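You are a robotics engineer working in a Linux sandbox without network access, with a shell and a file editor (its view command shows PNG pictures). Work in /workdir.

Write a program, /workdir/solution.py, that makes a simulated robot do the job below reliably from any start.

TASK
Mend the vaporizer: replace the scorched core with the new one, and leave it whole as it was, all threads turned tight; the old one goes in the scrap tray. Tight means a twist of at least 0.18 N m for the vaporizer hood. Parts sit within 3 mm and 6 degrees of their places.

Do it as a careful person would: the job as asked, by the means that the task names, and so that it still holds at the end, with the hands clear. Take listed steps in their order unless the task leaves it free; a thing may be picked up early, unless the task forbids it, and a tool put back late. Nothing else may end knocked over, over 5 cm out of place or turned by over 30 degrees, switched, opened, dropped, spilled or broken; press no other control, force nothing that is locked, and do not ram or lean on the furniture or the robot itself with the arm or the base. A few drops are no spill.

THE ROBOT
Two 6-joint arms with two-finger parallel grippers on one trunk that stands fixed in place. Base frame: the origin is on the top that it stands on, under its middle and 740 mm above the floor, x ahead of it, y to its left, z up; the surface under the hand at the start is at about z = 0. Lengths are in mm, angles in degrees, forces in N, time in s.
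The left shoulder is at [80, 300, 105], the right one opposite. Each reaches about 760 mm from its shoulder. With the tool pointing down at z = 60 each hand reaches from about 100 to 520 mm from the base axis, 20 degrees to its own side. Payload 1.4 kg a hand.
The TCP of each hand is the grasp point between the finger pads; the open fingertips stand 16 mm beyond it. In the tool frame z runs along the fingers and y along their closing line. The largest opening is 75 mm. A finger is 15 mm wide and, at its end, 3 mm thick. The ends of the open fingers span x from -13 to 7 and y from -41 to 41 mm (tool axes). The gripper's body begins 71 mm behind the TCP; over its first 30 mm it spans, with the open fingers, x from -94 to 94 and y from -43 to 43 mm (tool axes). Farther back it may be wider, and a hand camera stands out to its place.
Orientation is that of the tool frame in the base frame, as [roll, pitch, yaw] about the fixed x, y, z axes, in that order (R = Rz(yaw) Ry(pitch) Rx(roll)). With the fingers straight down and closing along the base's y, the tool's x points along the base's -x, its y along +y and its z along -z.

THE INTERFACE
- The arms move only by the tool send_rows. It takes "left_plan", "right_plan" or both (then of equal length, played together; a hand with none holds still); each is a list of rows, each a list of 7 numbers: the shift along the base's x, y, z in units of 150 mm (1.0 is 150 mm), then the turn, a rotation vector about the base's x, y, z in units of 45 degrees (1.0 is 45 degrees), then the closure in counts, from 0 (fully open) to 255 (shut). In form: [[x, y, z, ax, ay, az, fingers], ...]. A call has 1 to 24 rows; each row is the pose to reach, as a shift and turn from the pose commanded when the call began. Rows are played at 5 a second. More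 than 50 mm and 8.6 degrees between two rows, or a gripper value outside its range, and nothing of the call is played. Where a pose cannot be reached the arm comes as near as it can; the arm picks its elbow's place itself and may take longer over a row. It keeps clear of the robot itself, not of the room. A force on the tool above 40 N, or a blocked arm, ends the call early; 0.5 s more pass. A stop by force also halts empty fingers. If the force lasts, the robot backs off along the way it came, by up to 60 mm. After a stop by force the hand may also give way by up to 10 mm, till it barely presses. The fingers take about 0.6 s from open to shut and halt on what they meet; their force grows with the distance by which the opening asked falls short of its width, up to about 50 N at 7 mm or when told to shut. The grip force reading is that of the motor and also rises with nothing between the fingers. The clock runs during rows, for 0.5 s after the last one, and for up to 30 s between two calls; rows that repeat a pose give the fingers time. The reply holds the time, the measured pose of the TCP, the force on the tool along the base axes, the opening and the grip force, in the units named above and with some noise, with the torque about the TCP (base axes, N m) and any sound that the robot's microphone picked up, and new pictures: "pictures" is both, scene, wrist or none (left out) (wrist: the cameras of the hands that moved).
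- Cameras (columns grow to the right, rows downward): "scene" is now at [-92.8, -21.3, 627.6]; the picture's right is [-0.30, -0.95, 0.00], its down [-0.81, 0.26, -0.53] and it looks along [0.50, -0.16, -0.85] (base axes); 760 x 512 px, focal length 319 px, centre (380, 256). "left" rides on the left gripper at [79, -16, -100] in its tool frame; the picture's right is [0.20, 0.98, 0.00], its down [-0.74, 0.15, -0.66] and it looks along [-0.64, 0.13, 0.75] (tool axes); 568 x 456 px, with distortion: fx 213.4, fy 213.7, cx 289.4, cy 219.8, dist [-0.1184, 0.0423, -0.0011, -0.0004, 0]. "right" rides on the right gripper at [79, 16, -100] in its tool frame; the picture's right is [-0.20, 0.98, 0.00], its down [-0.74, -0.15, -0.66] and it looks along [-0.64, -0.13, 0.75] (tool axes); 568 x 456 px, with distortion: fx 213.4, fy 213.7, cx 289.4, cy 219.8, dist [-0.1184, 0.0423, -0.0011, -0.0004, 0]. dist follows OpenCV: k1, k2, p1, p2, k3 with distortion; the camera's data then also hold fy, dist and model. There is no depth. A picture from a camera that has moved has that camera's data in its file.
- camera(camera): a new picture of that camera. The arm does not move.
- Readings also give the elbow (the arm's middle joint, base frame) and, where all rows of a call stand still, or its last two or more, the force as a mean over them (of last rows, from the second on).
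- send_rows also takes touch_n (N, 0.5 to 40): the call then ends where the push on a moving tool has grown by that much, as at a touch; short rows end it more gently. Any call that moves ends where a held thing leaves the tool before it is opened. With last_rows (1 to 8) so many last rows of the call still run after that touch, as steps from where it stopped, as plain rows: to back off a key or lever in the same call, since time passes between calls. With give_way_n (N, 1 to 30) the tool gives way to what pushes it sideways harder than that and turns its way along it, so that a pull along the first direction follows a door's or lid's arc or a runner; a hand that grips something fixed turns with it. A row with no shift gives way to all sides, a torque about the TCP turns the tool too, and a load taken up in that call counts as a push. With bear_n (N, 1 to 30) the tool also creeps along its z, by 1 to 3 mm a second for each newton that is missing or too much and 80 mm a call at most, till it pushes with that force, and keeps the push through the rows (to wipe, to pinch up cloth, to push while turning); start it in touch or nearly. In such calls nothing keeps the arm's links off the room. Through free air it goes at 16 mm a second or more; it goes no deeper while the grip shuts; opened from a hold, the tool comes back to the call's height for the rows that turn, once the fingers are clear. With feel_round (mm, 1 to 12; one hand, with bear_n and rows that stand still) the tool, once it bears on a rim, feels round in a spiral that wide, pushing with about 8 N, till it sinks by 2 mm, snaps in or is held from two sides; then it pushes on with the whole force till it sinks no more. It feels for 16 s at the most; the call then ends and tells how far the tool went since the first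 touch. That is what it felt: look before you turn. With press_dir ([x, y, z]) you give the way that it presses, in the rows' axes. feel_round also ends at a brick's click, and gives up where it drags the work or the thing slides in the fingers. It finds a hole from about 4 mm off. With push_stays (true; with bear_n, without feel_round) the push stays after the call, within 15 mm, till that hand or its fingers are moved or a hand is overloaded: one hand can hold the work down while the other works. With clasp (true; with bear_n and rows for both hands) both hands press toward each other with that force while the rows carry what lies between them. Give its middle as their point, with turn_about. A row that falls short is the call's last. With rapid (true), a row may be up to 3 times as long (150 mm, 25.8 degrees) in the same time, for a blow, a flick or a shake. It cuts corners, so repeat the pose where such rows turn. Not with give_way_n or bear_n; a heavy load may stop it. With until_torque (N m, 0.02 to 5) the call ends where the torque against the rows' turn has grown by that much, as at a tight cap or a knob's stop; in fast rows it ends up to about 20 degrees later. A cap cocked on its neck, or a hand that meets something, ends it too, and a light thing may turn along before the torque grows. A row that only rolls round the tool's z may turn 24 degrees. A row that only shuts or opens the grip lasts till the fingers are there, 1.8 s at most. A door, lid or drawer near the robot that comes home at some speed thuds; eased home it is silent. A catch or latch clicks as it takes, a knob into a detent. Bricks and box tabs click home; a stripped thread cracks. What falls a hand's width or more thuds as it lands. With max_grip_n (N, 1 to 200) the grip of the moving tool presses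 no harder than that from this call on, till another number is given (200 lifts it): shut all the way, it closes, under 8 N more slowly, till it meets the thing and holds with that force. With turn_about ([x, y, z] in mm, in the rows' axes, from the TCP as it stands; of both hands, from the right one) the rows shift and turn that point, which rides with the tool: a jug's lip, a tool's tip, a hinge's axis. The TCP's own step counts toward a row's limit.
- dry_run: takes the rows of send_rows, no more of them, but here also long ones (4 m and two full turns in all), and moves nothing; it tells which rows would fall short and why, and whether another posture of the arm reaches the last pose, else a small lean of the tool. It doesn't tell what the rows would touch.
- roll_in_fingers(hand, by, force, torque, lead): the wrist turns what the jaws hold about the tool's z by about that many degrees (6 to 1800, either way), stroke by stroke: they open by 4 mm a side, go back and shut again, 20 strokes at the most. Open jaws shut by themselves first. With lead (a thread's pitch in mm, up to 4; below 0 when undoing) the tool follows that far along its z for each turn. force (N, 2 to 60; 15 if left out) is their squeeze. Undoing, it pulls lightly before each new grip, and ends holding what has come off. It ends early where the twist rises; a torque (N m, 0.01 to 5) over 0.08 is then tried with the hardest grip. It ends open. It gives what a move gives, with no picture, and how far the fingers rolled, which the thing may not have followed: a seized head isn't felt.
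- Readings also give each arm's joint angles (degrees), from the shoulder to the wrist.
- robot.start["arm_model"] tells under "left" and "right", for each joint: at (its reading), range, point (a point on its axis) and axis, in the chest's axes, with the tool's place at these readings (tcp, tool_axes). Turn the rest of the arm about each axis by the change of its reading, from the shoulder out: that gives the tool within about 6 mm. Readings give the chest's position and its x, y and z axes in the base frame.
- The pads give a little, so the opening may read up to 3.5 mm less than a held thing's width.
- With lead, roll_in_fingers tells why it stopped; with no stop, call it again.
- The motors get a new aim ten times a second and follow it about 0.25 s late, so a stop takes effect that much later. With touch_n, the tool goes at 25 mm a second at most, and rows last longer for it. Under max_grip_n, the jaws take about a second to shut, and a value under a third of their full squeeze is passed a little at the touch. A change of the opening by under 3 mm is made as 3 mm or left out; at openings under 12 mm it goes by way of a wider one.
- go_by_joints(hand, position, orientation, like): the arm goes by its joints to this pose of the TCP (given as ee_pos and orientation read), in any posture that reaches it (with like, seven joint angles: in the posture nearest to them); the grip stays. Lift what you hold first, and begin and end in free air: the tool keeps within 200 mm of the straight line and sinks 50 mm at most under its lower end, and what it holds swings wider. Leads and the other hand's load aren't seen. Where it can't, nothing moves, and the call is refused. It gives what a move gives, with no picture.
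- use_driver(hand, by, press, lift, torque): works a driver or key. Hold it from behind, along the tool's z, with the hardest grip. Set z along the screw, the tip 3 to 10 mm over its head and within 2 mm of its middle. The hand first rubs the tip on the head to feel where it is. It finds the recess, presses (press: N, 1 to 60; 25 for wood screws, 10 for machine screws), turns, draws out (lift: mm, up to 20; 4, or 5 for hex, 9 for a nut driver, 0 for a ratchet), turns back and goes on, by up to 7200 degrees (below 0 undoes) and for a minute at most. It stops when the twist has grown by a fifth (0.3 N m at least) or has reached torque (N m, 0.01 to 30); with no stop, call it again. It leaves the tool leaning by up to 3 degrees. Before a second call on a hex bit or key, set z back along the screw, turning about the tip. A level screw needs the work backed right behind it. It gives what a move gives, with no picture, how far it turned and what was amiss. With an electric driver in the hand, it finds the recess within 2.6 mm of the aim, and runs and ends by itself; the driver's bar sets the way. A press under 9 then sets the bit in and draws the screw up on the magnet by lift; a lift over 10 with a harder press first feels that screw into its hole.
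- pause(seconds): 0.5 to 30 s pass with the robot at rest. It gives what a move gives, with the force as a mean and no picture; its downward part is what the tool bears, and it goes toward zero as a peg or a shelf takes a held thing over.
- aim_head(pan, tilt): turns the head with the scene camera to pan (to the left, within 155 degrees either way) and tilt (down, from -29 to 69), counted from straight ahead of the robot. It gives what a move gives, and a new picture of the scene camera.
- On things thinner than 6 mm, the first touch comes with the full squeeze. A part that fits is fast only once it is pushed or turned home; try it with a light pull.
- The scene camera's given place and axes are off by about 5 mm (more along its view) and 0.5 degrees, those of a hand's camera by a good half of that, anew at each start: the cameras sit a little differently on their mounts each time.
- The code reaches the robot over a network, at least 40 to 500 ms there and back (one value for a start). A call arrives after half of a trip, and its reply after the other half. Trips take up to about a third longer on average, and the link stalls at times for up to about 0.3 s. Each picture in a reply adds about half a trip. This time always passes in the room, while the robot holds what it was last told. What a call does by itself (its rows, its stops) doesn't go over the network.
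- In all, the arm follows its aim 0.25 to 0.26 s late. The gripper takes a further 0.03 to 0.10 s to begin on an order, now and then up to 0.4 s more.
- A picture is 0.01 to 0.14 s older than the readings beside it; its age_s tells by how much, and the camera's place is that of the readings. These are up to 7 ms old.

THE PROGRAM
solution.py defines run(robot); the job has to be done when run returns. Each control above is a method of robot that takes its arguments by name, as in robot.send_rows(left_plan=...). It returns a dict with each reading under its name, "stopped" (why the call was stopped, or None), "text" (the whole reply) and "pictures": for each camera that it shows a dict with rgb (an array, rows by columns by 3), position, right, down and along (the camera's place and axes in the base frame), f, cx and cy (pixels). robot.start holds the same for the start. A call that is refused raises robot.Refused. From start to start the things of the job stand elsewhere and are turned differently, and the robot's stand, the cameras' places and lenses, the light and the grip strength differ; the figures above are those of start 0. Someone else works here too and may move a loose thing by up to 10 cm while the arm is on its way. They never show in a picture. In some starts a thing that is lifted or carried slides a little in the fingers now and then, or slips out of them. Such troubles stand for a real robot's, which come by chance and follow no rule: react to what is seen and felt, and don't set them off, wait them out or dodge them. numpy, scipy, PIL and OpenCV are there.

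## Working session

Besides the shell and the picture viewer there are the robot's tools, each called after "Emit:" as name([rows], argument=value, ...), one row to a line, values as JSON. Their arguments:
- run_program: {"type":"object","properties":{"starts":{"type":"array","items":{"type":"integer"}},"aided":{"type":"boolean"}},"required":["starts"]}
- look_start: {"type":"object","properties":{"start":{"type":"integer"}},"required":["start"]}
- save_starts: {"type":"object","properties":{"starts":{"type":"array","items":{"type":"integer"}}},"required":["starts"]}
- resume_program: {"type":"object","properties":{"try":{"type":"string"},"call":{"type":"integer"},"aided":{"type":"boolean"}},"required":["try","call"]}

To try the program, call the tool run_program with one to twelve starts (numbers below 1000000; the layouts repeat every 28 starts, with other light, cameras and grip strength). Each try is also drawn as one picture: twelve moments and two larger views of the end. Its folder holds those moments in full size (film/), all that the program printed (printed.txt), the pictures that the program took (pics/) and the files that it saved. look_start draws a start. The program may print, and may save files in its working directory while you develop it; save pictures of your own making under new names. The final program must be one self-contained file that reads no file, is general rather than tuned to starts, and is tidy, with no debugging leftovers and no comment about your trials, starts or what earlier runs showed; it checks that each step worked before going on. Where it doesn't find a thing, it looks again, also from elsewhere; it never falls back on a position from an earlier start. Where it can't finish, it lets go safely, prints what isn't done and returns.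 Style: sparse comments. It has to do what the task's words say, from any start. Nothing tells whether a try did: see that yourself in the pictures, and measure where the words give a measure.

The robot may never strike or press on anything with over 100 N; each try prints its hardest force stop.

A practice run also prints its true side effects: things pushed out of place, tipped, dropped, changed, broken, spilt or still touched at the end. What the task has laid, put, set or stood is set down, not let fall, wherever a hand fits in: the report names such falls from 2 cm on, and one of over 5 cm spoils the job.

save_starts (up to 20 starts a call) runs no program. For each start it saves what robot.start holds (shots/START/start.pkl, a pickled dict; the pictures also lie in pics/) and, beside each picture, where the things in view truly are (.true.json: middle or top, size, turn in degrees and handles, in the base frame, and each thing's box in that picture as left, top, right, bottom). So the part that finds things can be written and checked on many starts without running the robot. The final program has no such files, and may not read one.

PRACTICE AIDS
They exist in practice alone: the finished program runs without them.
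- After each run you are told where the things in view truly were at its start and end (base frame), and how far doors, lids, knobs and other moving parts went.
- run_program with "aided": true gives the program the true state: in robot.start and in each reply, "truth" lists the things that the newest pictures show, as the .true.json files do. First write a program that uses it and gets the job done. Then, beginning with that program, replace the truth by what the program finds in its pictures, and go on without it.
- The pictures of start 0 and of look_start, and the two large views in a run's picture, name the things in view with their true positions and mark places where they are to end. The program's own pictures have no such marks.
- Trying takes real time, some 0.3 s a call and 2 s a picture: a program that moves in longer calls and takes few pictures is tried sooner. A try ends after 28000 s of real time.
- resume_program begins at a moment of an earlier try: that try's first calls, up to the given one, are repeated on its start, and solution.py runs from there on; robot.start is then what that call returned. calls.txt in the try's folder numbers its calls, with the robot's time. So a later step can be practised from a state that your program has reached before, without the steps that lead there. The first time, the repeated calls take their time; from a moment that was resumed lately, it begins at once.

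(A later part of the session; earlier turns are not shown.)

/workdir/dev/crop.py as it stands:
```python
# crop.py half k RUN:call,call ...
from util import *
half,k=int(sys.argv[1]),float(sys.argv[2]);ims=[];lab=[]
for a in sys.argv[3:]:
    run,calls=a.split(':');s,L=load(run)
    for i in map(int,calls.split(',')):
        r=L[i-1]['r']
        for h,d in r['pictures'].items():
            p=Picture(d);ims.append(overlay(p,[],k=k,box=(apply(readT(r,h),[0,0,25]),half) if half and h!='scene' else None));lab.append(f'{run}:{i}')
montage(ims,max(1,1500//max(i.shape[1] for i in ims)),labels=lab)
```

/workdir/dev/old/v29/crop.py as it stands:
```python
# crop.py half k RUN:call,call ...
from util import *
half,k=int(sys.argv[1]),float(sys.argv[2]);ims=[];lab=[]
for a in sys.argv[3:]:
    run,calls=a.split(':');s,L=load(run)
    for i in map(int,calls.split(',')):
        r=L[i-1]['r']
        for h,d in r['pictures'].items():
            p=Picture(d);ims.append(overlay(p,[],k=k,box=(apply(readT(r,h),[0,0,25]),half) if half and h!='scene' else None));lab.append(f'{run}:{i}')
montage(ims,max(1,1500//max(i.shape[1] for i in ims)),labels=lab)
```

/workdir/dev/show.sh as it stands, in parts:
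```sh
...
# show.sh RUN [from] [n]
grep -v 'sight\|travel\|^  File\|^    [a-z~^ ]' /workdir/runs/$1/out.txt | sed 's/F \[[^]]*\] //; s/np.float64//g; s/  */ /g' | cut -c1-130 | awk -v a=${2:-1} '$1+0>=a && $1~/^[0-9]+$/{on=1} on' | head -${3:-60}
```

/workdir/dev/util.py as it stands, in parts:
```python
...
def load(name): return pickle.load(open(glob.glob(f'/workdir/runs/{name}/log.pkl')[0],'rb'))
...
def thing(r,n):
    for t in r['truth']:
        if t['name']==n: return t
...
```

```bash
cd /workdir; cat > dev/f.sh <<'E'
#!/bin/bash
# f.sh RUN fromline toline
sed -n "$2,$3p" /workdir/runs/$1/out.txt | grep -v 'resid\|sight' | sed 's/F \[[^]]*\] //; s/np.float64//g; s/np.int64//g; s/Mz [^ ]* //; s/moved \[[^]]*\] //; s/  */ /g' | cut -c1-130
E
chmod +x dev/f.sh; for s in 144 145 147 149 152 170 189; do echo == $s; grep -n "^DROP\|^MISHAP\|^MOVED\|^RETRY" runs/031_start$s/out.txt | sed 's/MISHAP //; s/the //g' | cut -c1-60 | head -9 | tr '\n' '|'; echo; done
```

```text
== 144
242:DROP ring seat [  7.   8. 103.]|245:injected|330:DROP hood seat [10.  3. 93.]|333:injected|552:reach: mouthpiece cannot be made out|589:reach: mouthpiece cannot be taken from where it is|764:reach: mouthpiece cannot be taken from where it is|775:reach: mouthpiece cannot be taken from where it is|942:reach: mouthpiece cannot be made out|
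== 145
93:DROP hood aside [ -0.  -6. 118.]|96:injected|233:DROP core seat [ 0. -0. 37.]|236:injected|251:stopped in row 6 (right hand): held thing left tool; com|283:RETRY new core|552:reach: mouthpiece cannot be made out|586:reach: mouthpiece is out of reach|699:reach: mouthpiece cannot be taken from where it is|
== 147
227:RETRY seal ring|254:DROP chamber seat [  7.  10. 103.]|257:injected|310:DROP hood seat [ 6. -1. 53.]|313:injected|500:right arm fell short|527:right arm fell short|554:right arm fell short|582:right arm fell short|
== 149
92:DROP hood aside [-1. -3. 62.]|95:injected|116:stopped in row 16 (right hand): held thing left tool; co|142:something came along with part|161:something came along with part|178:something came along with part|195:something came along with part|216:something came along with part|233:something came along with part|
== 152
230:DROP ring seat [  6.   4. 105.]|233:injected|409:DROP hood seat [ 1.  2. 33.]|412:injected|632:fingers missed mouthpiece|654:reach: mouthpiece cannot be taken from where it is|704:reach: mouthpiece is out of reach|753:reach: mouthpiece cannot be taken from where it is|868:reach: mouthpiece is out of reach|
== 170
163:DROP core tray [-0. -1. 82.]|166:injected|189:reach: scorched core cannot be taken from where it is|211:right arm fell short|215:MOVED leaflet [614.0, 415.0, 133.0] [630.0, 413.0, 133.0|220:reach: scorched core cannot be taken from where it is|223:right arm fell short|234:stopped in row 23 (right hand): arm was blocked; command|247:stopped in row 23 (right hand): arm was blocked; command|
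== 189
187:DROP core seat [ 2. -2. 74.]|190:injected|239:DROP ring seat [10. -1. 80.]|242:injected|453:stopped in row 17 (left hand): arm was blocked; commande|455:MOVED leaflet [516.0, 483.0, 133.0] [543.0, 471.0, 133.0|478:MOVED leaflet [543.0, 471.0, 133.0] [549.0, 470.0, 133.0|483:MOVED leaflet [549.0, 470.0, 133.0] [563.0, 470.0, 133.0|503:vaporizer is not where it was|
```

```bash
cd /workdir; dev/f.sh 031_start144 330 400; echo ...; dev/f.sh 031_start144 545 592
```

```text
DROP hood seat [10. 3. 93.]
156 hood>seat [ 355.6 -189.8 160.8] lag [-2.9 -1.3 -4.8 0.1] w 67.8 0.0 heard: thud
157 hood>seat [ 358.5 -188.7 164.2] lag [ 0. -0.2 -1.4 0.2] w 0.0 16.1
MISHAP injected
158 hood>seat [ 358.2 -188.9 163.9] lag [-0.3 0. -0.3 -0. ] w 0.0 15.9
159 hood>seat [ 358.2 -189. 163.9] lag [-0.2 -0.4 -0.3 -0. ] w 74.2 0.1
160 hood>seat [ 358.1 -188.9 194.5] lag [-0.9 -0.6 0.1 -0. ] w 74.2 0.1
 fit vaporizer hood 6.12 any 1 [ 341.4 -167.4 49.1] tilt 0.0 ERR [ 0.4 -2.4 1.1] ttilt 0
 travel 1.5 clear 17.3 rows 3
161 hood>seat [ 339.2 -169.7 125.7] lag [ 0.7 -0.3 -1.5 0.3] w 74.2 0.1
 fit vaporizer hood 11.63 any 1 [ 341.4 -166. 48.5] tilt 0.0 ERR [ 0.4 -1. 0.5] ttilt 0
 fit mouthpiece 3.26 any 1 [ 406.3 -182.3 11.9] tilt 98.2 ERR [ 2.3 -1.3 0.9] ttilt 100
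162 mouthpiece>aside [ 338.5 -169.6 125.7] lag [-0. -0.2 -1.2 0.4] w 35.1 0.1
 travel 3.6 clear 17.4 rows 14
163 mouthpiece>aside [ 402.6 -180.5 56.6] lag [-0.5 1.6 -2.1 0.4] w 35.1 0.0
 fit mouthpiece -7.57 any 1 [ 328.4 -149.6 12.7] tilt 98.1 moved [-78. 32.7 0.8]
 fit mouthpiece -7.58 any 1 [ 328.4 -149.6 12.7] tilt 98.1 moved [-78. 32.7 0.8]
164 scene
 fit mouthpiece -4.3 any 1 [ 186.9 -171.9 71.1] tilt 99.0 moved [-219.4 10.4 59.2]
 travel 2.6 clear 27.9 rows 15
165 mouthpiece>aside [ 271.7 -228.6 257.1] lag [-0.5 -0.3 0.6 -0.3] w 35.1 0.1
 fit mouthpiece 1.0 any 1 [ 405.2 -183.7 13.4] tilt 100.5 ERR [ 1.2 -2.7 2.4] ttilt 100
166 scene
 fit mouthpiece -4.22 any 1 [ 238.7 -406.2 17.8] tilt 99.4 ERR [-165.3 -225.2 6.8] ttilt 100
 travel 1.0 clear 36.9 rows 6
167 mouthpiece>aside [ 177.9 -110.6 257.6] lag [ 0.6 -1.6 1.5 -0.1] w 35.1 0.0
 fit mouthpiece -8.65 any 1 [ 35.5 226.1 14.5] tilt 96.0 ERR [-368.5 407.1 3.5] ttilt 100
 travel 4.3 clear 16.2 rows 20
168 mouthpiece>aside [ 402.2 -182.4 61.5] lag [0.8 0.7 5.4 0.2] w 35.1 0.0
 fit mouthpiece -8.03 any 1 [ 321.8 -150.6 12.5] tilt 98.5 moved [-83.3 33. -0.9]
 fit mouthpiece -8.03 any 1 [ 321.8 -150.6 12.5] tilt 98.5 moved [-83.3 33. -0.9]
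169 scene
 fit mouthpiece -4.98 any 1 [ 52. -370.6 12.8] tilt 97.2 moved [-353.2 -186.9 -0.6]
 travel 2.6 clear 29.4 rows 15
170 mouthpiece>aside [ 271.6 -229. 256.6] lag [-0.7 -0.2 0.1 -0. ] w 35.1 0.0
 fit mouthpiece -2.81 any 1 [ 405.4 -183.5 11.8] tilt 100.5 ERR [ 1.4 -2.5 0.8] ttilt 100
171 scene
 fit mouthpiece -4.78 any 1 [ 228.7 -394.8 30.5] tilt 180.0 ERR [-175.3 -213.8 19.5] ttilt 100
 travel 1.0 clear 37.0 rows 6
172 mouthpiece>aside [ 178.1 -108.1 254.5] lag [-0.1 -0.4 -1.8 -0. ] w 35.1 0.2
 fit mouthpiece -7.96 any 1 [ 70.6 203.2 12.9] tilt 94.3 ERR [-333.4 384.2 1.9] ttilt 100
173 scene
 fit mouthpiece -5.06 any 1 [ 186. -170.4 71.4] tilt 98.7 ERR [-218. 10.6 60.4] ttilt 100
 travel 1.9 clear 37.1 rows 12
174 mouthpiece>aside [ 267.2 -382.9 261.2] lag [ 0. -0.7 0.7 0.2] w 35.1 0.0
 fit mouthpiece -3.14 any 1 [ 347.5 -769.9 12.3] tilt 97.6 ERR [ -56.5 -588.9 1.3] ttilt 100
175 scene
 fit mouthpiece -4.23 any 1 [ 228.8 -394.8 31.1] tilt 180.0 ERR [-175.2 -213.8 20.1] ttilt 100
 travel 2.3 clear 37.1 rows 14
176 mouthpiece>aside [138.4 -88.2 254.9] lag [ 0.6 -0.1 0.8 0. ] w 35.1 0.1
 fit mouthpiece -6.91 any 1 [448.8 388.3 12.9] tilt 97.4 ERR [ 44.8 569.3 1.9] ttilt 100
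177 scene
 fit mouthpiece -4.75 any 1 [ 228. -400.7 31. ] tilt 180.0 ERR [-176. -219.7 20. ] ttilt 100
 travel 3.1 clear 37.1 rows 19
178 mouthpiece>aside [ 167.9 -496.3 259.7] lag [ 0.6 -0.9 -0.7 0.3] w 35.1 0.1
 fit mouthpiece -4.41 any 1 [ 501.6 -769. 12.3] tilt 97.3 moved [ 96.4 -585.3 -1. ]
 travel 4.0 clear 16.8 rows 17
179 mouthpiece>aside [ 401.9 -183.5 59.5] lag [0.1 0.4 4.7 0.3] w 35.1 0.1
...
224 scene
 fit mouthpiece -5.88 any 1 [ 47. 379.9 13.3] tilt 97.3 moved [-179.3 774.6 -17. ]
 travel 209.5 clear 36.7 rows 27
225 mouthpiece>aside [ 538.1 -768.2 189.1] lag [-0.6 1.4 8.1 -0. ] w 35.1 0.1
226 mouthpiece>aside [ 530.8 -761.6 113.8] lag [0. 1. 8. 0.1] w 35.1 0.1
 fit mouthpiece -99 any 1 [ 535.2 -768.5 12.9] tilt 95.9 moved [0. 0. 0.]
MISHAP reach: the mouthpiece cannot be made out
 travel 58.3 clear 36.7 rows 18
227 mouthpiece>aside [ 233. -443.2 256.8] lag [ 3. -1. 1.4 -0.3] w 35.1 0.0
 travel 15.6 clear 27.7 rows 25
228 mouthpiece>aside [ 172.6 -139.3 250.5] lag [-1.1 -0.2 3.2 0.1] w 75.0 0.0
229 mouthpiece>aside [ 172.3 -139.7 250.3] lag [-1.4 -0.6 3. 0. ] w 75.0 0.1
 mount 0.9506172839506173 [ 78.73 -14.67 -100.08]
 travel 46.3 clear 4.0 rows 10
230 mouthpiece>aside [ 157.6 -152.1 230.5] lag [0.6 1.6 3. 0.1] w 75.0 0.1
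 travel 14.1 clear 7.9 rows 17
231 mouthpiece>aside [ 192.3 -146. 232.3] lag [-0. -0.3 1.9 0.1] w 75.0 0.1
 fit mouthpiece -5.51 any 1 [ 250.4 -385.1 17.7] tilt 98.4 ERR [-153.6 -204.1 6.7] ttilt 100
232 scene
 fit mouthpiece -6.31 any 1 [ 239. -411.7 17.9] tilt 99.3 ERR [-165. -230.7 6.9] ttilt 100
 travel 1.1 clear 36.3 rows 10
233 mouthpiece>aside [151.6 95. 256.4] lag [-0.5 -0.8 0.3 -0.7] w 75.0 0.0
 fit mouthpiece 1.77 any 1 [ 409.1 -177.5 12.9] tilt 98.1 ERR [5.1 3.5 1.9] ttilt 100
234 mouthpiece>aside [152.8 95.8 256.3] lag [ 0.5 -0.1 0.2 -0.4] w 35.0 0.1
 travel 1.8 clear 23.5 rows 22
235 mouthpiece>aside [ 407.3 -171.3 120.3] lag [ 0.2 -0.6 9.6 -0.1] w 35.0 0.1
 fit mouthpiece 8.47 any 1 [ 398.8 -181.7 10.7] tilt 99.9 ERR [-5.2 -0.7 -0.3] ttilt 100
 travel 12.2 clear 8.6 rows 25
236 mouthpiece>aside [ 403.7 -176.7 75. ] lag [ 0.6 0.2 4.1 -0.1] w 35.0 0.0
237 mouthpiece>aside [ 401.7 -173.8 55.6] lag [ 1. -0.6 8. 0.2] w 35.0 0.1
 fit mouthpiece 12.73 any 1 [ 398. -185.8 6.7] tilt 100.5 ERR [-6. -4.8 -4.3] ttilt 100
 plan mouthpiece inf None
MISHAP reach: the mouthpiece cannot be taken from where it is
 travel 37.2 clear 9.6 rows 36
238 mouthpiece>aside [449.5 296.5 304.6] lag [ 4.9 -1.7 -2. -0.5] w 35.0 0.2
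239 mouthpiece>aside [231.2 443.4 254.9] lag [ 0.3 -1.3 -1.5 -0.3] w 35.0 0.0
```

```bash
cd /workdir; ./py dev/crop.py 0 1 031_start144:161,163,165,226; dev/f.sh 031_start145 93 118;  echo ...; dev/f.sh 031_start145 233 300
```

```text
DROP hood aside [ -0. -6. 118.]
45 hood>aside [ 230.8 -114.5 258.1] lag [-0.6 -0.8 -5.8 -0.3] w 67.3 0.1 heard: thud, thud, thud, thud
46 hood>aside [ 230.4 -113.8 259.6] lag [-0.4 -0.7 -4.2 -0.1] w 0.0 0.1 heard: thud
MISHAP injected
47 hood>aside [ 230.4 -114.1 259.3] lag [-0.4 0.1 -0.3 0.1] w 0.0 0.1
48 hood>aside [ 230.3 -113.8 259.3] lag [-0.2 0. -0.3 0.1] w 74.5 0.0
49 hood>aside [ 229.8 -114.6 288.4] lag [-1.5 -1. -0.5 -0.2] w 74.5 0.1
 fit vaporizer hood 8.45 any 1 [ 235.2 -110.2 120.7] tilt 0.4 ERR [-11.8 -1.2 1.7] ttilt 0
 travel 1.5 clear 16.7 rows 4
50 hood>aside [ 233.3 -109.8 199.1] lag [-0.5 2.4 4.1 -0.1] w 74.5 0.1
 fit vaporizer hood 14.7 any 1 [ 235. -109.9 120.2] tilt 0.4 ERR [-12. -0.9 1.2] ttilt 0
 plan vaporizer hood 1.6 (69, 20, (47.0), (74.0), (0.0), array([156., 30., 0.]))
51 hood>aside [ 232.2 -112. 146.2] lag [-1.2 2.3 -1.8 -0.3] w 74.5 0.0
52 hood>aside [ 232.2 -112.3 148.7] lag [ 0.5 0.7 -0.8 -0.1] w 74.5 0.0
53 hood>aside [ 232. -112.1 148.6] lag [ 0.2 1. -0.9 -0.1] w 52.9 34.9
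54 hood>aside [ 231.4 -112.9 153.3] lag [-1.4 -1.5 -7.6 -0.1] w 52.9 35.4
 fit vaporizer hood 0.83 [ 233.2 -110.9 124.9] tilt 0.7 ERR [-12.8 -0.9 1.9] ttilt 0
55 hood>aside [ 230.1 -114.8 223.5] lag [-2.1 -2.4 -4. -0.1] w 52.9 34.4
 fit vaporizer hood 0.82 [ 231.5 -113.2 195.1] tilt 0.2 ERR [-12.5 -0.2 2.1] ttilt 1
 travel 10.7 clear 17.8 rows 17
56 hood>aside [155.6 24.9 99.7] lag [-0.5 -2.3 -6.1 -0.1] w 52.9 34.7
...
DROP core seat [ 0. -0. 37.]
111 core>seat [385.2 -88.3 70.4] lag [-0.1 -1.4 -2.9 0.1] w 37.1 0.0
112 core>seat [385.2 -88.1 71.9] lag [-0.2 -1.1 -1.3 0.2] w 0.0 43.9
MISHAP injected
113 core>seat [385.6 -88.7 71.8] lag [ 0.6 -1. -0.1 0.1] w 0.0 43.6
114 core>seat [385.4 -88.3 71.8] lag [ 0.2 -0.3 -0.1 0.2] w 43.9 0.1
115 core>seat [385.5 -88.7 100.4] lag [-0.9 -0.7 -4.8 0.1] w 43.9 0.0
 fit new core 11.02 any 1 [386.6 -86.1 20. ] tilt 0.0 ERR [-14.4 1.9 0. ] ttilt 0
 travel 2.3 clear 13.6 rows 2
116 core>seat [383.7 -89.5 69.4] lag [ 0.2 -1.7 -0.8 0.4] w 43.9 0.0
 fit new core 16.19 any 1 [385.2 -85.2 19.8] tilt 0.0 ERR [-15.8 2.8 -0.2] ttilt 0
 plan new core 0.9 (35.5, 12, (33.0), (48.0), (0.0), array([ 234.07, -108.85, 64. ]))
117 core>seat [384.7 -88.2 47.1] lag [ 3.1 -1.7 8.9 0.1] w 43.9 0.2
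118 core>seat [381.9 -88.9 41.6] lag [ 1.4 -3.1 5.2 0.3] w 43.9 0.1
119 core>seat [384.5 -85.4 46.8] lag [ 3.4 -0.7 9.6 0.4] w 43.9 0.0
120 core>seat [381.5 -85.2 42.4] lag [1.3 0.3 6.1 0.5] w 43.9 0.1
121 core>seat [381.6 -85.4 42.3] lag [1.4 0.1 6. 0.4] w 23.0 22.6
122 core>seat [382.4 -85.3 69.3] lag [0. 0. 0. 0.] w 11.5 0.1 stopped in row 6 (right hand): the held thing left the tool; the com
MISHAP stopped in row 6 (right hand): the held thing left the tool; the commanded pose is now the measured one
123 core>seat [382.2 -85.2 68.9] lag [-0.2 0.2 -0.4 0. ] w 0.0 0.0
124 core>seat [382.2 -85.1 68.9] lag [-0.3 0.4 -0.4 0.1] w 44.3 0.0
125 core>seat [382.1 -85.6 95.7] lag [-1.2 -0.8 -6.7 -0.3] w 44.3 0.0
 fit new core 10.58 any 1 [384.2 -85.5 20.2] tilt 0.0 ERR [-14.8 1.5 0.2] ttilt 0
 travel 2.1 clear 13.6 rows 3
126 core>seat [380.4 -87.6 66.9] lag [-0.6 0.1 0.7 0.3] w 44.3 0.0
 fit new core 16.24 any 1 [383.5 -84.8 19.2] tilt 0.0 ERR [-15.5 2.2 -0.8] ttilt 0
 plan new core 1.0 (35.5, 12, (34.0), (48.0), (0.0), array([ 234.07, -108.85, 64. ]))
127 core>seat [381.1 -85.2 46.6] lag [ 1.6 0.4 9.1 -0.1] w 44.3 0.0
128 core>seat [382.2 -86.8 43.3] lag [1.1 1.9 7.8 0.2] w 44.3 0.1
129 core>seat [381.9 -87.9 40.9] lag [0.9 0.7 5.2 0.2] w 23.0 22.9
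130 core>seat [383.1 -88. 64.8] lag [-0.1 -0.8 -6.5 -0.2] w 23.0 22.7
 fit new core 0.86 [385.9 -85.8 43.2] tilt 1.4 ERR [-15.1 2.2 0.2] ttilt 1
 travel 9.9 clear 7.8 rows 14
131 core>seat [ 231.3 -111.7 129.3] lag [ 0. 0.4 3.6 -0.1] w 23.0 22.8
 fit new core 0.8 [ 234. -108.6 107.5] tilt 0.4 ERR [-14. 0.4 1.5] ttilt 1
132 core>seat [ 231.9 -111.6 122. ] lag [ 0.8 0.3 3.3 -0.4] w 23.0 22.5
133 core>seat [ 231.3 -111.3 117.1] lag [ 0.7 0.2 18.6 0.2] w 23.0 22.2
 fit new core 0.66 [ 234.8 -107.3 96.4] tilt 2.4 ERR [-14.2 0.7 0.4] ttilt 3
WIGGLE new core 2.5
134 core>seat [ 231.5 -111.1 117.7] lag [ 1.6 1.5 16.5 0.2] w 23.0 22.1
 fit new core 0.66 [ 234.8 -107.3 96.6] tilt 2.9 ERR [-14.2 -0.3 0.6] ttilt 4
WIGGLE new core 4
135 core>seat [ 231.4 -110.8 117.9] lag [ 2.2 2.2 16.7 0.2] w 23.0 22.4
 fit new core 0.66 [ 234.6 -107. 96.7] tilt 2.7 ERR [-14.4 0. 0.7] ttilt 4
RETRY new core
136 core>seat [ 232.8 -110.8 124.4] lag [ 1.2 -0.8 -2.5 0.3] w 23.0 22.7
 fit new core 0.65 [ 235.3 -107.8 102.5] tilt 0.3 ERR [-13.7 1.2 1.5] ttilt 1
137 core>seat [ 232.7 -111. 118.8] lag [ 2.1 -0.4 0. 0.2] w 23.0 22.7
138 core>seat [ 232.4 -111.1 119.8] lag [ 2.4 -0.7 0.4 0.3] w 23.0 22.3
139 core>seat [ 231.3 -111.6 119.1] lag [ 1.9 -1.5 1. 0.3] w 23.0 22.0
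140 core>seat [ 230.9 -111.7 107.4] lag [ 0.3 -1.1 8.5 0.3] w 23.0 22.5
 fit new core 0.84 [ 233.7 -108.4 86. ] tilt 0.6 ERR [-13.3 0.6 1. ] ttilt 1
141 core>seat [ 231. -111.9 107.9] lag [ 0.2 -0.4 0.5 -0.1] w 23.0 22.6
142 core>seat [ 231.2 -111.9 108. ] lag [ 0.4 -0.5 0.6 -0.2] w 43.9 0.1
143 core>seat [ 232.3 -111.9 134.1] lag [ 0.7 -0.9 -2. 0.1] w 43.9 0.1
 fit new core 11.07 any 1 [ 234.1 -109. 86.3] tilt 0.4 ERR [-12.9 -0. 1.3] ttilt 0
 travel 3.2 clear 13.9 rows 17
144 ring>seat [ 284.6 -115.7 98.8] lag [ 1.6 -0.9 0.4 0.1] w 43.9 0.1
```

View /workdir/tmp/a.png

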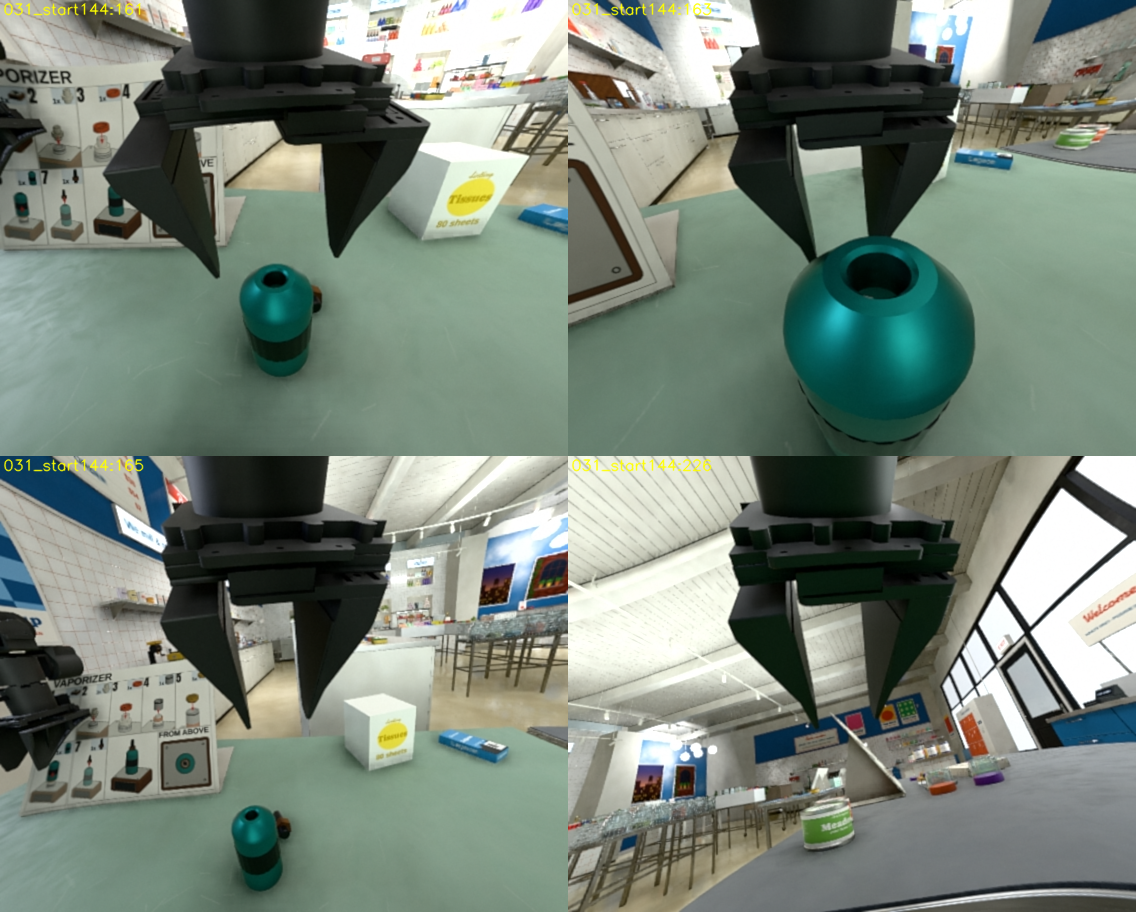

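```bash
cd /workdir; dev/f.sh 031_start189 440 510; echo; dev/f.sh 031_start147 485 503; grep -m1 -B1 "fell short" runs/031_start147/out.txt | cut -c1-700
```

```text
225 mouthpiece>seat [385.3 158.2 33.3] lag [-0.6 -1.4 6. 0.6] w 27.0 22.3
226 mouthpiece>seat [385.9 158.5 22.7] lag [-0.2 -2.4 7.6 0.5] w 27.0 22.0
227 mouthpiece>seat [385.6 158.2 23.5] lag [-0.5 -0.7 0.8 -0.2] w 27.0 22.4
228 mouthpiece>seat [385.6 158.3 23.3] lag [-0.4 -0.4 0.6 -0.1] w 45.9 0.0
229 mouthpiece>seat [384.9 159.2 58.5] lag [-2.6 1.2 -5.1 -0.2] w 45.9 0.0
230 mouthpiece>seat [385.2 159. 60.4] lag [-2.3 1. -3.2 -0.1] w 35.1 0.2
231 mouthpiece>seat [385.2 159. 60.4] lag [-2.3 1. -3.2 -0.1] w 35.1 0.1
 fit mouthpiece 16.54 any 1 [387.6 164.9 13.8] tilt 99.6 ERR [-6.4 -0.1 2.8] ttilt 100
 plan mouthpiece 68.3 (23, (68), (79.0), (12.0), (0.0), array([241.54, 273.71, 146. ]))
232 mouthpiece>seat [386.2 158.4 61.5] lag [-1.2 0.5 -2. -0. ] w 45.9 0.0
 travel 249.1 clear 24.5 rows 40
233 mouthpiece>seat [348.8 159. 209.6] lag [-0.1 0.8 -0.2 -0.4] w 45.9 0.0
234 mouthpiece>seat [393.1 165.2 78.3] lag [0. 0. 0. 0.] w 45.9 0.1 the left forearm leant on something, up to 17 N stops so far: 
MISHAP stopped in row 17 (left hand): the arm was blocked; the commanded pose is now the measured one
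235 mouthpiece>seat [393.1 165.2 78.2] lag [ 0. 0. -0.1 0. ] w 45.9 0.1 stops so far: 1
MOVED leaflet [516.0, 483.0, 133.0] [543.0, 471.0, 133.0] -106.0 -99.0
236 mouthpiece>seat [393.2 165.2 105.7] lag [-1.3 0.6 -6.2 -0.1] w 45.9 0.0 stops so far: 1
237 mouthpiece>seat [393.6 165. 107.5] lag [-0.9 0.3 -4.3 -0.1] w 35.1 0.0 stops so far: 1
 travel 147.8 clear 13.6 rows 30
238 mouthpiece>seat [395.4 161. 209.7] lag [-3.2 -0.1 2.7 0.4] w 35.1 0.1 stops so far: 1
239 mouthpiece>seat [382.8 166.6 60.3] lag [-1.2 -0.5 4.2 0.1] w 35.1 0.0 stops so far: 1
 fit mouthpiece 14.48 any 1 [388.3 165. 14.1] tilt 99.9 ERR [-5.7 0. 3.1] ttilt 100
 travel 3.8 clear 14.1 rows 19
240 hood>seat [238.3 274.9 190.7] lag [0.8 0.6 3. 0.3] w 35.1 0.0 stops so far: 1
 fit vaporizer hood 12.23 any 1 [240.5 273.9 111.1] tilt 0.9 ERR [-5.5 1.9 1.1] ttilt 0
 travel 3.9 clear 13.4 rows 19
241 mouthpiece>seat [383.9 165.8 61.4] lag [-0.8 -1.5 5. 0.3] w 35.1 0.1 stops so far: 1
 fit mouthpiece 14.08 any 1 [388.6 165.2 13.8] tilt 99.5 ERR [-5.4 0.2 2.8] ttilt 100
 plan mouthpiece 68.7 (23, (68), (78.0), (12.0), (0.0), array([241.46, 273.68, 146. ]))
242 mouthpiece>seat [384. 165.8 61.4] lag [-0.1 -0.7 4.6 0.1] w 45.9 0.0 stops so far: 1
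 travel 264.9 clear 24.4 rows 29
243 mouthpiece>seat [399.2 164. 189.3] lag [0.2 1.2 3.6 0.1] w 45.9 0.0 stops so far: 1
244 mouthpiece>seat [392.3 164.4 67.2] lag [ 4.9 -0. 10. 0. ] w 45.9 0.0 stops so far: 1
MOVED leaflet [543.0, 471.0, 133.0] [549.0, 470.0, 133.0] -99.0 -97.0
245 mouthpiece>seat [392.3 164.4 67.2] lag [4. 0.1 8.6 0. ] w 45.9 0.1 stops so far: 1
 fit mouthpiece 0.75 [388.8 166.5 12.4] tilt 99.5 ERR [-5.2 1.5 1.4] ttilt 100
246 mouthpiece>seat [390.4 166. 21.5] lag [ 3.2 -1. 4.2 0.3] w 45.9 0.1 the left forearm leant on something, up to 11 N stops so f
247 mouthpiece>seat [389.9 166.2 20. ] lag [ 2.7 -0.7 2.7 0.2] w 27.0 22.5 the left forearm leant on something, up to 5 N stops so
MOVED leaflet [549.0, 470.0, 133.0] [563.0, 470.0, 133.0] -97.0 -94.0
248 mouthpiece>seat [390.7 166.3 42. ] lag [-1.4 0.2 -8.2 0.1] w 27.0 23.1 stops so far: 1
 fit mouthpiece 0.75 [390.8 167.1 34.5] tilt 98.8 ERR [-5.2 2.1 2.5] ttilt 100
 travel 103.1 clear 7.3 rows 31
249 mouthpiece>seat [247.9 228.6 246.1] lag [-0.5 0.4 -2.3 0.4] w 27.0 23.3 stops so far: 1
250 mouthpiece>seat [235.3 274.8 188.5] lag [ 0.9 1.9 -2.6 0.6] w 27.0 22.9 stops so far: 1
 fit mouthpiece 0.33 [242.5 276.9 192.5] tilt 5.8 ERR [-5.5 2.9 1.5] ttilt 1
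251 mouthpiece>seat [235.3 272.3 182. ] lag [ 1.1 0.3 -2.2 0.4] w 27.0 23.1 stops so far: 1
252 mouthpiece>seat [233.7 271.9 185.2] lag [ 0.2 -0.2 -0.6 0.2] w 27.0 22.9 stops so far: 1
253 mouthpiece>seat [234.5 272.6 171.1] lag [ 0.2 -0.7 3.9 0.7] w 27.0 23.6 stops so far: 1
 fit mouthpiece 0.49 [241.8 274.2 174. ] tilt 2.0 ERR [-5.2 1.2 1. ] ttilt 1
254 mouthpiece>seat [234.3 272.8 172.6] lag [-0.8 0.2 0.5 0.1] w 27.0 23.0 stops so far: 1
255 mouthpiece>seat [234.1 272.6 171.8] lag [-0.8 0.7 -0.1 0. ] w 47.0 0.1 stops so far: 1
256 mouthpiece>seat [234.2 272.5 219.2] lag [-0.1 0. -4.3 -0.1] w 47.0 0.1 stops so far: 1
257 mouthpiece>seat [233.8 273.2 219. ] lag [-0.5 0.5 -4.6 0.3] w 35.1 0.0 stops so far: 1
258 mouthpiece>seat [233.8 273.2 219. ] lag [-0.5 0.5 -4.6 0.3] w 35.1 0.0 stops so far: 1
MISHAP the vaporizer is not where it was
259 mouthpiece>seat [233.5 271.9 217.4] lag [-0.5 -1.8 -1.6 0.3] w 35.1 0.0 stops so far: 1
260 mouthpiece>seat [233.6 272.2 217.7] lag [-0.2 -0.8 -1.3 0.5] w 47.0 0.1 stops so far: 1
261 mouthpiece>seat [233.5 271.7 244.2] lag [-0.4 -1. -5. 0.1] w 47.0 0.1 stops so far: 1
 fit vaporizer -99 any 7 [241.2 273.9 38. ] tilt 0.0 ERR [-4.8 1.9 0. ] ttilt 0
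262 scene
 fit vaporizer 7.22 any 7 [249. 273.7 38. ] tilt 0.0 ERR [3. 1.7 0. ] ttilt 0
263 mouthpiece>seat [233.7 271.9 244.3] lag [-0.2 -0.5 -4.9 0.2] w 35.5 0.2 stops so far: 1

 fit vaporizer hood 14.53 any 1 [ 304.9 -179.7 112.2] tilt 1.0 ERR [-1.1 -2.7 2.2] ttilt 0
248 mouthpiece>seat [ 305.2 -178.6 188.4] lag [-0.8 0.2 -1.6 0.2] w 34.8 0.1
 travel 3.0 clear 16.9 rows 20
249 mouthpiece>seat [ 117.7 -157.7 60.5] lag [1.1 2.4 3.1 0.1] w 34.8 0.1
 fit mouthpiece 14.89 any 1 [ 118.5 -157.7 13.8] tilt 99.7 ERR [ 1.5 -0.7 2.8] ttilt 100
 plan mouthpiece 9.7 (23, (84), (175.0), (26.0), (0.0), array([ 306.48, -180.98, 146. ]))
250 mouthpiece>seat [ 118. -158.1 59.8] lag [0.9 0.1 1.8 0. ] w 46.9 0.1
 travel 3.3 clear 23.6 rows 30
251 mouthpiece>seat [ 122.2 -164. 177.6] lag [-2. -0.6 -0.7 -0.6] w 46.9 0.0
252 mouthpiece>seat [ 118.1 -160.1 58. ] lag [-2.7 -1.4 0.8 -0. ] w 46.9 0.1
253 mouthpiece>seat [ 118.2 -160.3 57.9] lag [-1.4 -0.5 1.5 -0. ] w 46.9 0.1
 fit mouthpiece 0.76 [ 117.1 -157.5 13. ] tilt 99.7 ERR [ 0.1 -0.5 2. ] ttilt 100
254 mouthpiece>seat [ 118.2 -160.3 57.9] lag [0. 0. 0. 0.] w 46.9 0.0 right hand out of reach, approached as far as the arm can: r
MISHAP the right arm fell short
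255 mouthpiece>seat [ 118.2 -160.3 57.9] lag [0. 0. 0. 0.] w 46.9 0.1
256 mouthpiece>seat [ 120.6 -161.2 86.7] lag [ 2.9 -2.5 -3.9 -0.1] w 46.9 0.1
257 mouthpiece>seat [ 120.5 -161.1 86.7] lag [ 2.6 -2.3 -3.9 0. ] w 34.8 0.1
254 mouthpiece>seat [ 118.2 -160.3   57.9] lag [0. 0. 0. 0.] F [-0.8, -0.5, 1.0] Mz -0.03 w 46.9 0.0 right hand out of reach, approached as far as the arm can: row 1 (row 1: the arm would meet the robot's body; short by 9.0 mm and 0.0 degrees)
MISHAP the right arm fell short
```

```bash
cd /workdir; dev/f.sh 031_start152 409 432 | grep -v "^[0-9]"; echo ...; dev/f.sh 031_start152 605 655; echo; dev/f.sh 031_start170 170 235 | cut -c1-100
```

```text
DROP hood seat [ 1. 2. 33.]
MISHAP injected
 fit vaporizer hood 4.63 any 1 [156.9 -12.6 48.2] tilt 0.0 ERR [-0.1 1.4 0.2] ttilt 0
 travel 4.5 clear 17.1 rows 4
 fit vaporizer hood 12.41 any 1 [156.1 -12.6 49. ] tilt 0.0 ERR [-0.9 1.4 1. ] ttilt 0
 fit mouthpiece 1.19 any 1 [196.7 -83.6 64.7] tilt 98.8 ERR [ 78.7 -369.6 793.7] ttilt 100
 fit mouthpiece -4.88 any 1 [ 707.3 -704.8 13.4] tilt 97.5 moved [ 551.2 -692.2 -98.7]
 travel 2.9 clear 23.6 rows 6
 fit mouthpiece -6.35 any 1 [ 40.6 233. 11.9] tilt 96.8 moved [-115.5 245.7 -100.1]
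 fit mouthpiece -2.0 any 1 [ 456.6 -123.4 13. ] tilt 98.6 moved [ 300.4 -110.8 -99.1]
 travel 1.4 clear 19.6 rows 7
...
293 hood>seat [279.8 -94.1 141.4] lag [-0.1 -0.7 0.3 1.8] w 53.3 54.3
294 hood>seat [279.7 -94.2 141.2] lag [2.4 1.7 4.6 2.2] w 53.3 53.5
295 hood>seat [279.8 -94.1 141.2] lag [ 0.7 -0.1 1.6 2.3] w 53.3 53.9
296 hood>seat [279.8 -94. 141.2] lag [-0. -0.9 0.2 2.5] w 53.3 53.6
297 hood>seat [279.7 -93.8 141.3] lag [-0.2 -0.9 0.2 2.1] w 53.3 53.9
298 hood>seat [279.6 -93.7 141.3] lag [-0. -1.1 0.3 4. ] w 53.3 53.7
>> TIGHT 63.31808581104745 0.63
299 hood>seat [279.8 -94.1 141.4] lag [ 0.6 -0.8 0.1 0.1] w 53.3 53.6
300 hood>seat [279.8 -94. 141.4] lag [ 0.5 -0.6 0.1 0.2] w 74.5 0.1
301 hood>seat [279.6 -94.1 190.9] lag [-0.8 -1.2 0.2 0.4] w 74.5 0.2
 fit vaporizer hood 14.38 any 1 [282.5 -93.7 110.6] tilt 0.4 ERR [-0.5 -0.7 0.6] ttilt 0
302 mouthpiece>seat [279.3 -94.5 190.6] lag [-1.1 -1.6 -0.1 0.4] w 35.3 0.0
 travel 3.0 clear 14.8 rows 19
303 mouthpiece>seat [ 390.2 -289. 85.5] lag [ 0.6 -0. -2.9 0.4] w 35.3 0.2
 fit mouthpiece 6.0 any 1 [ 391.1 -289.3 29.2] tilt 178.3 moved [-2. -0.6 -1.8]
 plan mouthpiece inf None
 plan mouthpiece 46.0 (23, (-124), (2.0), (-104.0), (98.0), array([ 269.66, -339.98, 16.59]))
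304 mouthpiece>seat [ 390.2 -288.9 85.5] lag [ 0.3 0.5 -0.4 -0.1] w 46.4 0.1
 travel 2.1 clear 18.9 rows 15
305 mouthpiece>seat [ 382.7 -288.9 88.9] lag [0.1 2. 7. 0.1] w 46.4 0.1
306 mouthpiece>seat [ 382.7 -288.9 88.9] lag [0.4 1.6 5.3 0.2] w 46.4 0.1
 fit mouthpiece 0.27 [ 390.8 -287.2 27. ] tilt 180.0 moved [-0.3 2. -2.2]
307 mouthpiece>seat [ 383. -290.1 38.1] lag [ 1.2 -0.2 4. -0.2] w 46.4 0.1
308 mouthpiece>seat [ 383.5 -290. 37.3] lag [1.7 0.5 3.3 0.1] w 0.0 22.2
MISHAP the fingers missed the mouthpiece
309 mouthpiece>seat [ 383.4 -289.8 37.2] lag [-0.1 0.1 -0.1 0.1] w 0.0 21.9
310 mouthpiece>seat [ 383.4 -289.8 37.2] lag [-0.1 -0.1 -0.1 0.1] w 46.4 0.0
311 mouthpiece>seat [ 384.3 -289.7 69.1] lag [-1.2 0.6 -2.6 0.3] w 46.4 0.1
312 mouthpiece>seat [ 384.3 -290.3 69.6] lag [-1.2 -0.1 -2.1 -0. ] w 35.3 0.0
313 mouthpiece>seat [ 384.3 -290.3 69.6] lag [-1.2 -0.1 -2.1 -0. ] w 35.3 0.0
 fit mouthpiece 5.28 any 1 [ 388.9 -285.7 16.3] tilt 97.7 moved [ -2.2 3.6 -12.9]
 travel 3.4 clear 13.9 rows 19
314 hood>seat [280.6 -95.5 188.5] lag [ 0.9 0.3 -0.5 0. ] w 35.3 0.1
 fit vaporizer hood 13.82 any 1 [283.2 -94.1 109.8] tilt 0.5 ERR [ 0.2 -1.1 -0.2] ttilt 0
 travel 2.1 clear 21.6 rows 19
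315 mouthpiece>seat [ 385.4 -285.5 82.6] lag [0. 0.2 0.6 0.2] w 35.3 0.0
 fit mouthpiece 2.32 any 1 [ 446.6 -299.8 10.6] tilt 97.5 moved [ 57.7 -14.1 -5.7]
 travel 2.6 clear 15.2 rows 14
316 mouthpiece>seat [ 443. -300.8 56.4] lag [-0.2 1. -2.2 0.3] w 35.3 0.1
 fit mouthpiece 2.73 any 1 [ 437.9 -289. 17. ] tilt 98.2 moved [-8.7 10.9 6.5]
 plan mouthpiece inf None
 plan mouthpiece inf None
MISHAP reach: the mouthpiece cannot be taken from where it is
 travel 1.6 clear 23.5 rows 19

 fit scorched core 1.97 any 1 [708.2 145.7 17.7] tilt 104.2 ERR [ 4.2 3.7 -0.3] ttilt 111
85 scene
 fit scorched core 1.53 any 1 [709.1 144.7 18.3] tilt 102.3 ERR [5.1 2.7 0.3] ttilt 111
 travel 0.4 clear 103.0 rows 6
86 core>tray [269.7 227.7 255.5] lag [-2.3 -0.2 -1. -0.6] w 43.7 0.1
 fit scorched core 1.02 any 1 [707.7 144.3 18.2] tilt 103.0 ERR [3.7 2.3 0.2] ttilt 111
 travel 22.8 clear 69.3 rows 26
87 core>tray [709.7 139. 174.4] lag [-1.4 0.6 8.4 0.2] w 43.7 0.1
88 core>tray [701.8 141.4 127.8] lag [-2. -0.9 7.5 0.2] w 43.7 0.1
 fit scorched core 3.16 any 1 [702.9 144.6 16.6] tilt 110.6 ERR [-1.1 2.6 -1.4] ttilt 111
 travel 24.3 clear 14.0 rows 6
89 core>tray [692.3 141.5 52.8] lag [ -1.2 -0.4 -10.2 0.2] w 43.7 0.0
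 fit scorched core 15.81 any 1 [702. 142.7 18.3] tilt 111.1 ERR [-2. 0.7 0.3] ttilt 111
 plan scorched core inf None
 plan scorched core inf None
MISHAP reach: the scorched core cannot be taken from where it is
 travel 85.1 clear 14.0 rows 34
90 core>tray [435.4 448.8 318. ] lag [6.1 0.1 1.4 0. ] w 43.7 0.0
91 core>tray [231.2 442.8 257.1] lag [-0.2 -1.2 0.7 -0.1] w 43.7 0.3
 travel 4.8 clear 103.0 rows 28
92 core>tray [422.6 87.6 300.5] lag [-1.6 0.5 3.3 0.2] w 74.9 0.3
93 core>tray [379.8 152.5 246.6] lag [-1. 0.1 3.7 0.2] w 74.9 0.1
 mount 0.9263803680981595 [ 83.79 15.71 -99.22]
 travel 0.4 clear 103.0 rows 6
94 core>tray [402. 151.2 236.8] lag [ 0.6 0.8 4.7 -0.4] w 74.9 0.0
 travel 0.7 clear 96.5 rows 11
95 core>tray [372.4 171.2 238.4] lag [ 1.7 -0.7 4. 0.5] w 74.9 0.1
96 core>tray [372.5 173. 231.5] lag [ 2.2 0.5 -3.5 0.2] w 43.9 0.0
 travel 88.0 clear 21.9 rows 14
97 core>tray [605.9 188.5 151.7] lag [0. 0. 0. 0.] w 43.9 0.0 right hand out of reach, approached as
MISHAP the right arm fell short
98 core>tray [606. 188.5 154.3] lag [ 0.1 0. 2.6 -0. ] w 43.9 0.1
99 core>tray [609. 191. 174.6] lag [ 2.4 1.7 -8.8 -0.2] w 43.9 0.0
 travel 64.5 clear 34.6 rows 5
MOVED leaflet [614.0, 415.0, 133.0] [630.0, 413.0, 133.0] -86.0 -82.0
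100 core>tray [697.8 135. 123.5] lag [ 1.9 -2.3 7.9 -0.2] w 43.9 0.0
 fit scorched core 8.48 any 1 [700.6 149.6 19. ] tilt 111.6 ERR [-3.4 7.6 1. ] ttilt 111
 plan scorched core inf None
MISHAP reach: the scorched core cannot be taken from where it is
 travel 232.5 clear 60.4 rows 30
101 core>tray [746.8 -71.9 192.6] lag [0. 0. 0. 0.] w 43.9 0.2 right hand out of reach, approached a
MISHAP the right arm fell short
102 core>tray [746.8 -72. 193. ] lag [ 0. -0.1 0.4 0. ] w 43.9 0.1
 travel 60.1 clear 55.6 rows 9
103 core>tray [696.2 138. 152.6] lag [ 1.3 -5.9 16.3 -0.6] w 43.9 0.1
 fit scorched core -99 any 1 [700.6 149.6 19. ] tilt 111.6 ERR [-3.4 7.6 1. ] ttilt 111
 fit scorched core -99 any 1 [700.6 149.6 19. ] tilt 111.6 ERR [-3.4 7.6 1. ] ttilt 111
104 scene
 fit scorched core -1.29 any 1 [711.5 140.4 18.6] tilt 103.4 ERR [ 7.5 -1.6 0.6] ttilt 111
 travel 5.1 clear 63.5 rows 22
105 core>tray [444.3 -30.9 324.5] lag [0. 0. 0. 0.] w 43.9 0.1 stops so far: 1 stopped in row 23 (ri
MISHAP stopped in row 23 (right hand): the arm was blocked; the commanded pose is now the measured o
106 core>tray [444.3 -30.9 324.5] lag [0. 0. 0. 0.] w 43.9 0.1 stops so far: 1
```

```bash
cd /workdir; dev/f.sh 031_start152 402 420; cat > tmp/q.py <<'E'
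from util import *
for run,a,b in (('031_start152',40,215),('031_start147',140,165),('029_start135',130,140),('030_start158',115,128)):
    st,L=load(run);last=None;print(run)
    for i in range(a,b):
        r=L[i-1]['r']
        if r.get('pictures') and 'truth' in r:
            t=thing(r,'mouthpiece')
            if t and t['centre']!=last: last=t['centre'];print(' ',i,L[i-1]['tag'],t['centre'],t['tilt'])
E
./py tmp/q.py; sed -n 1,12p runs/031_start152/calls.txt | cut -c1-150
```

```text
195 hood>seat [155. -2.1 167.8] lag [ 0.4 -0.3 -1.2 -0.2] w 73.4 0.0
 travel 3.6 clear 21.8 rows 4
196 hood>seat [154.8 -2.3 166.2] lag [ 0.5 0.6 -1.5 -0.4] w 73.4 0.0
197 hood>seat [155.3 -2. 77.8] lag [ 0.2 1.6 4. -0.3] w 73.4 0.0
198 hood>seat [154.6 -2.1 76. ] lag [-0.5 1.5 2.2 -0.1] w 52.9 32.9
199 hood>seat [154.3 -5.3 97.5] lag [-1.6 -4.3 -9.5 -0. ] w 52.9 32.5
DROP hood seat [ 1. 2. 33.]
200 hood>seat [154. -5.6 97.9] lag [-1.9 -4.6 -9.1 -0. ] w 67.0 0.1 heard: thud
201 hood>seat [156.5 5.5 110.3] lag [0.6 6.6 3.5 0.2] w 0.0 0.3 heard: thud, thud
MISHAP injected
202 hood>seat [156.3 5.9 110.3] lag [-0.3 0.4 0.1 0.1] w 0.0 0.1
203 hood>seat [156.3 6. 110.3] lag [-0.4 0.5 0.1 0.1] w 73.8 0.0
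204 hood>seat [157.2 6.7 139.9] lag [ 0.3 -0.1 -3. 0.2] w 73.8 0.2
 fit vaporizer hood 4.63 any 1 [156.9 -12.6 48.2] tilt 0.0 ERR [-0.1 1.4 0.2] ttilt 0
 travel 4.5 clear 17.1 rows 4
205 hood>seat [156.9 -16.3 126.8] lag [1.4 2. 3.9 0.2] w 73.8 0.0
 fit vaporizer hood 12.41 any 1 [156.1 -12.6 49. ] tilt 0.0 ERR [-0.9 1.4 1. ] ttilt 0
031_start152
  40 hood>aside [283.0, -93.0, 181.0] 0
  43 hood>aside [283.0, -93.0, 189.0] 1
  44 hood>aside [282.0, -94.0, 257.0] 2
  45 hood>aside [155.0, 3.0, 133.0] 2
  50 hood>aside [154.0, -1.0, 111.0] 0
  204 hood>seat [118.0, 286.0, -729.0] 100
031_start147
  142 chamber>seat [308.0, -341.0, 111.0] 0
  147 hood>seat [305.0, -343.0, 133.0] 1
  153 hood>seat [117.0, -157.0, 11.0] 100
029_start135
030_start158
  115 chamber>seat [280.0, 413.0, 111.0] 0
  120 hood>seat [277.0, 412.0, 134.0] 1
  121 hood>seat [271.0, 412.0, 111.0] 0
1 6.6 s send_rows
2 9.9 s send_rows
3 14.1 s send_rows
4 15.6 s aim_head
5 33.7 s aim_head
6 39.8 s send_rows
7 45.5 s send_rows
8 49.2 s send_rows
9 51.4 s send_rows
10 56.7 s send_rows
11 58.2 s send_rows
12 63.6 s send_rows
```

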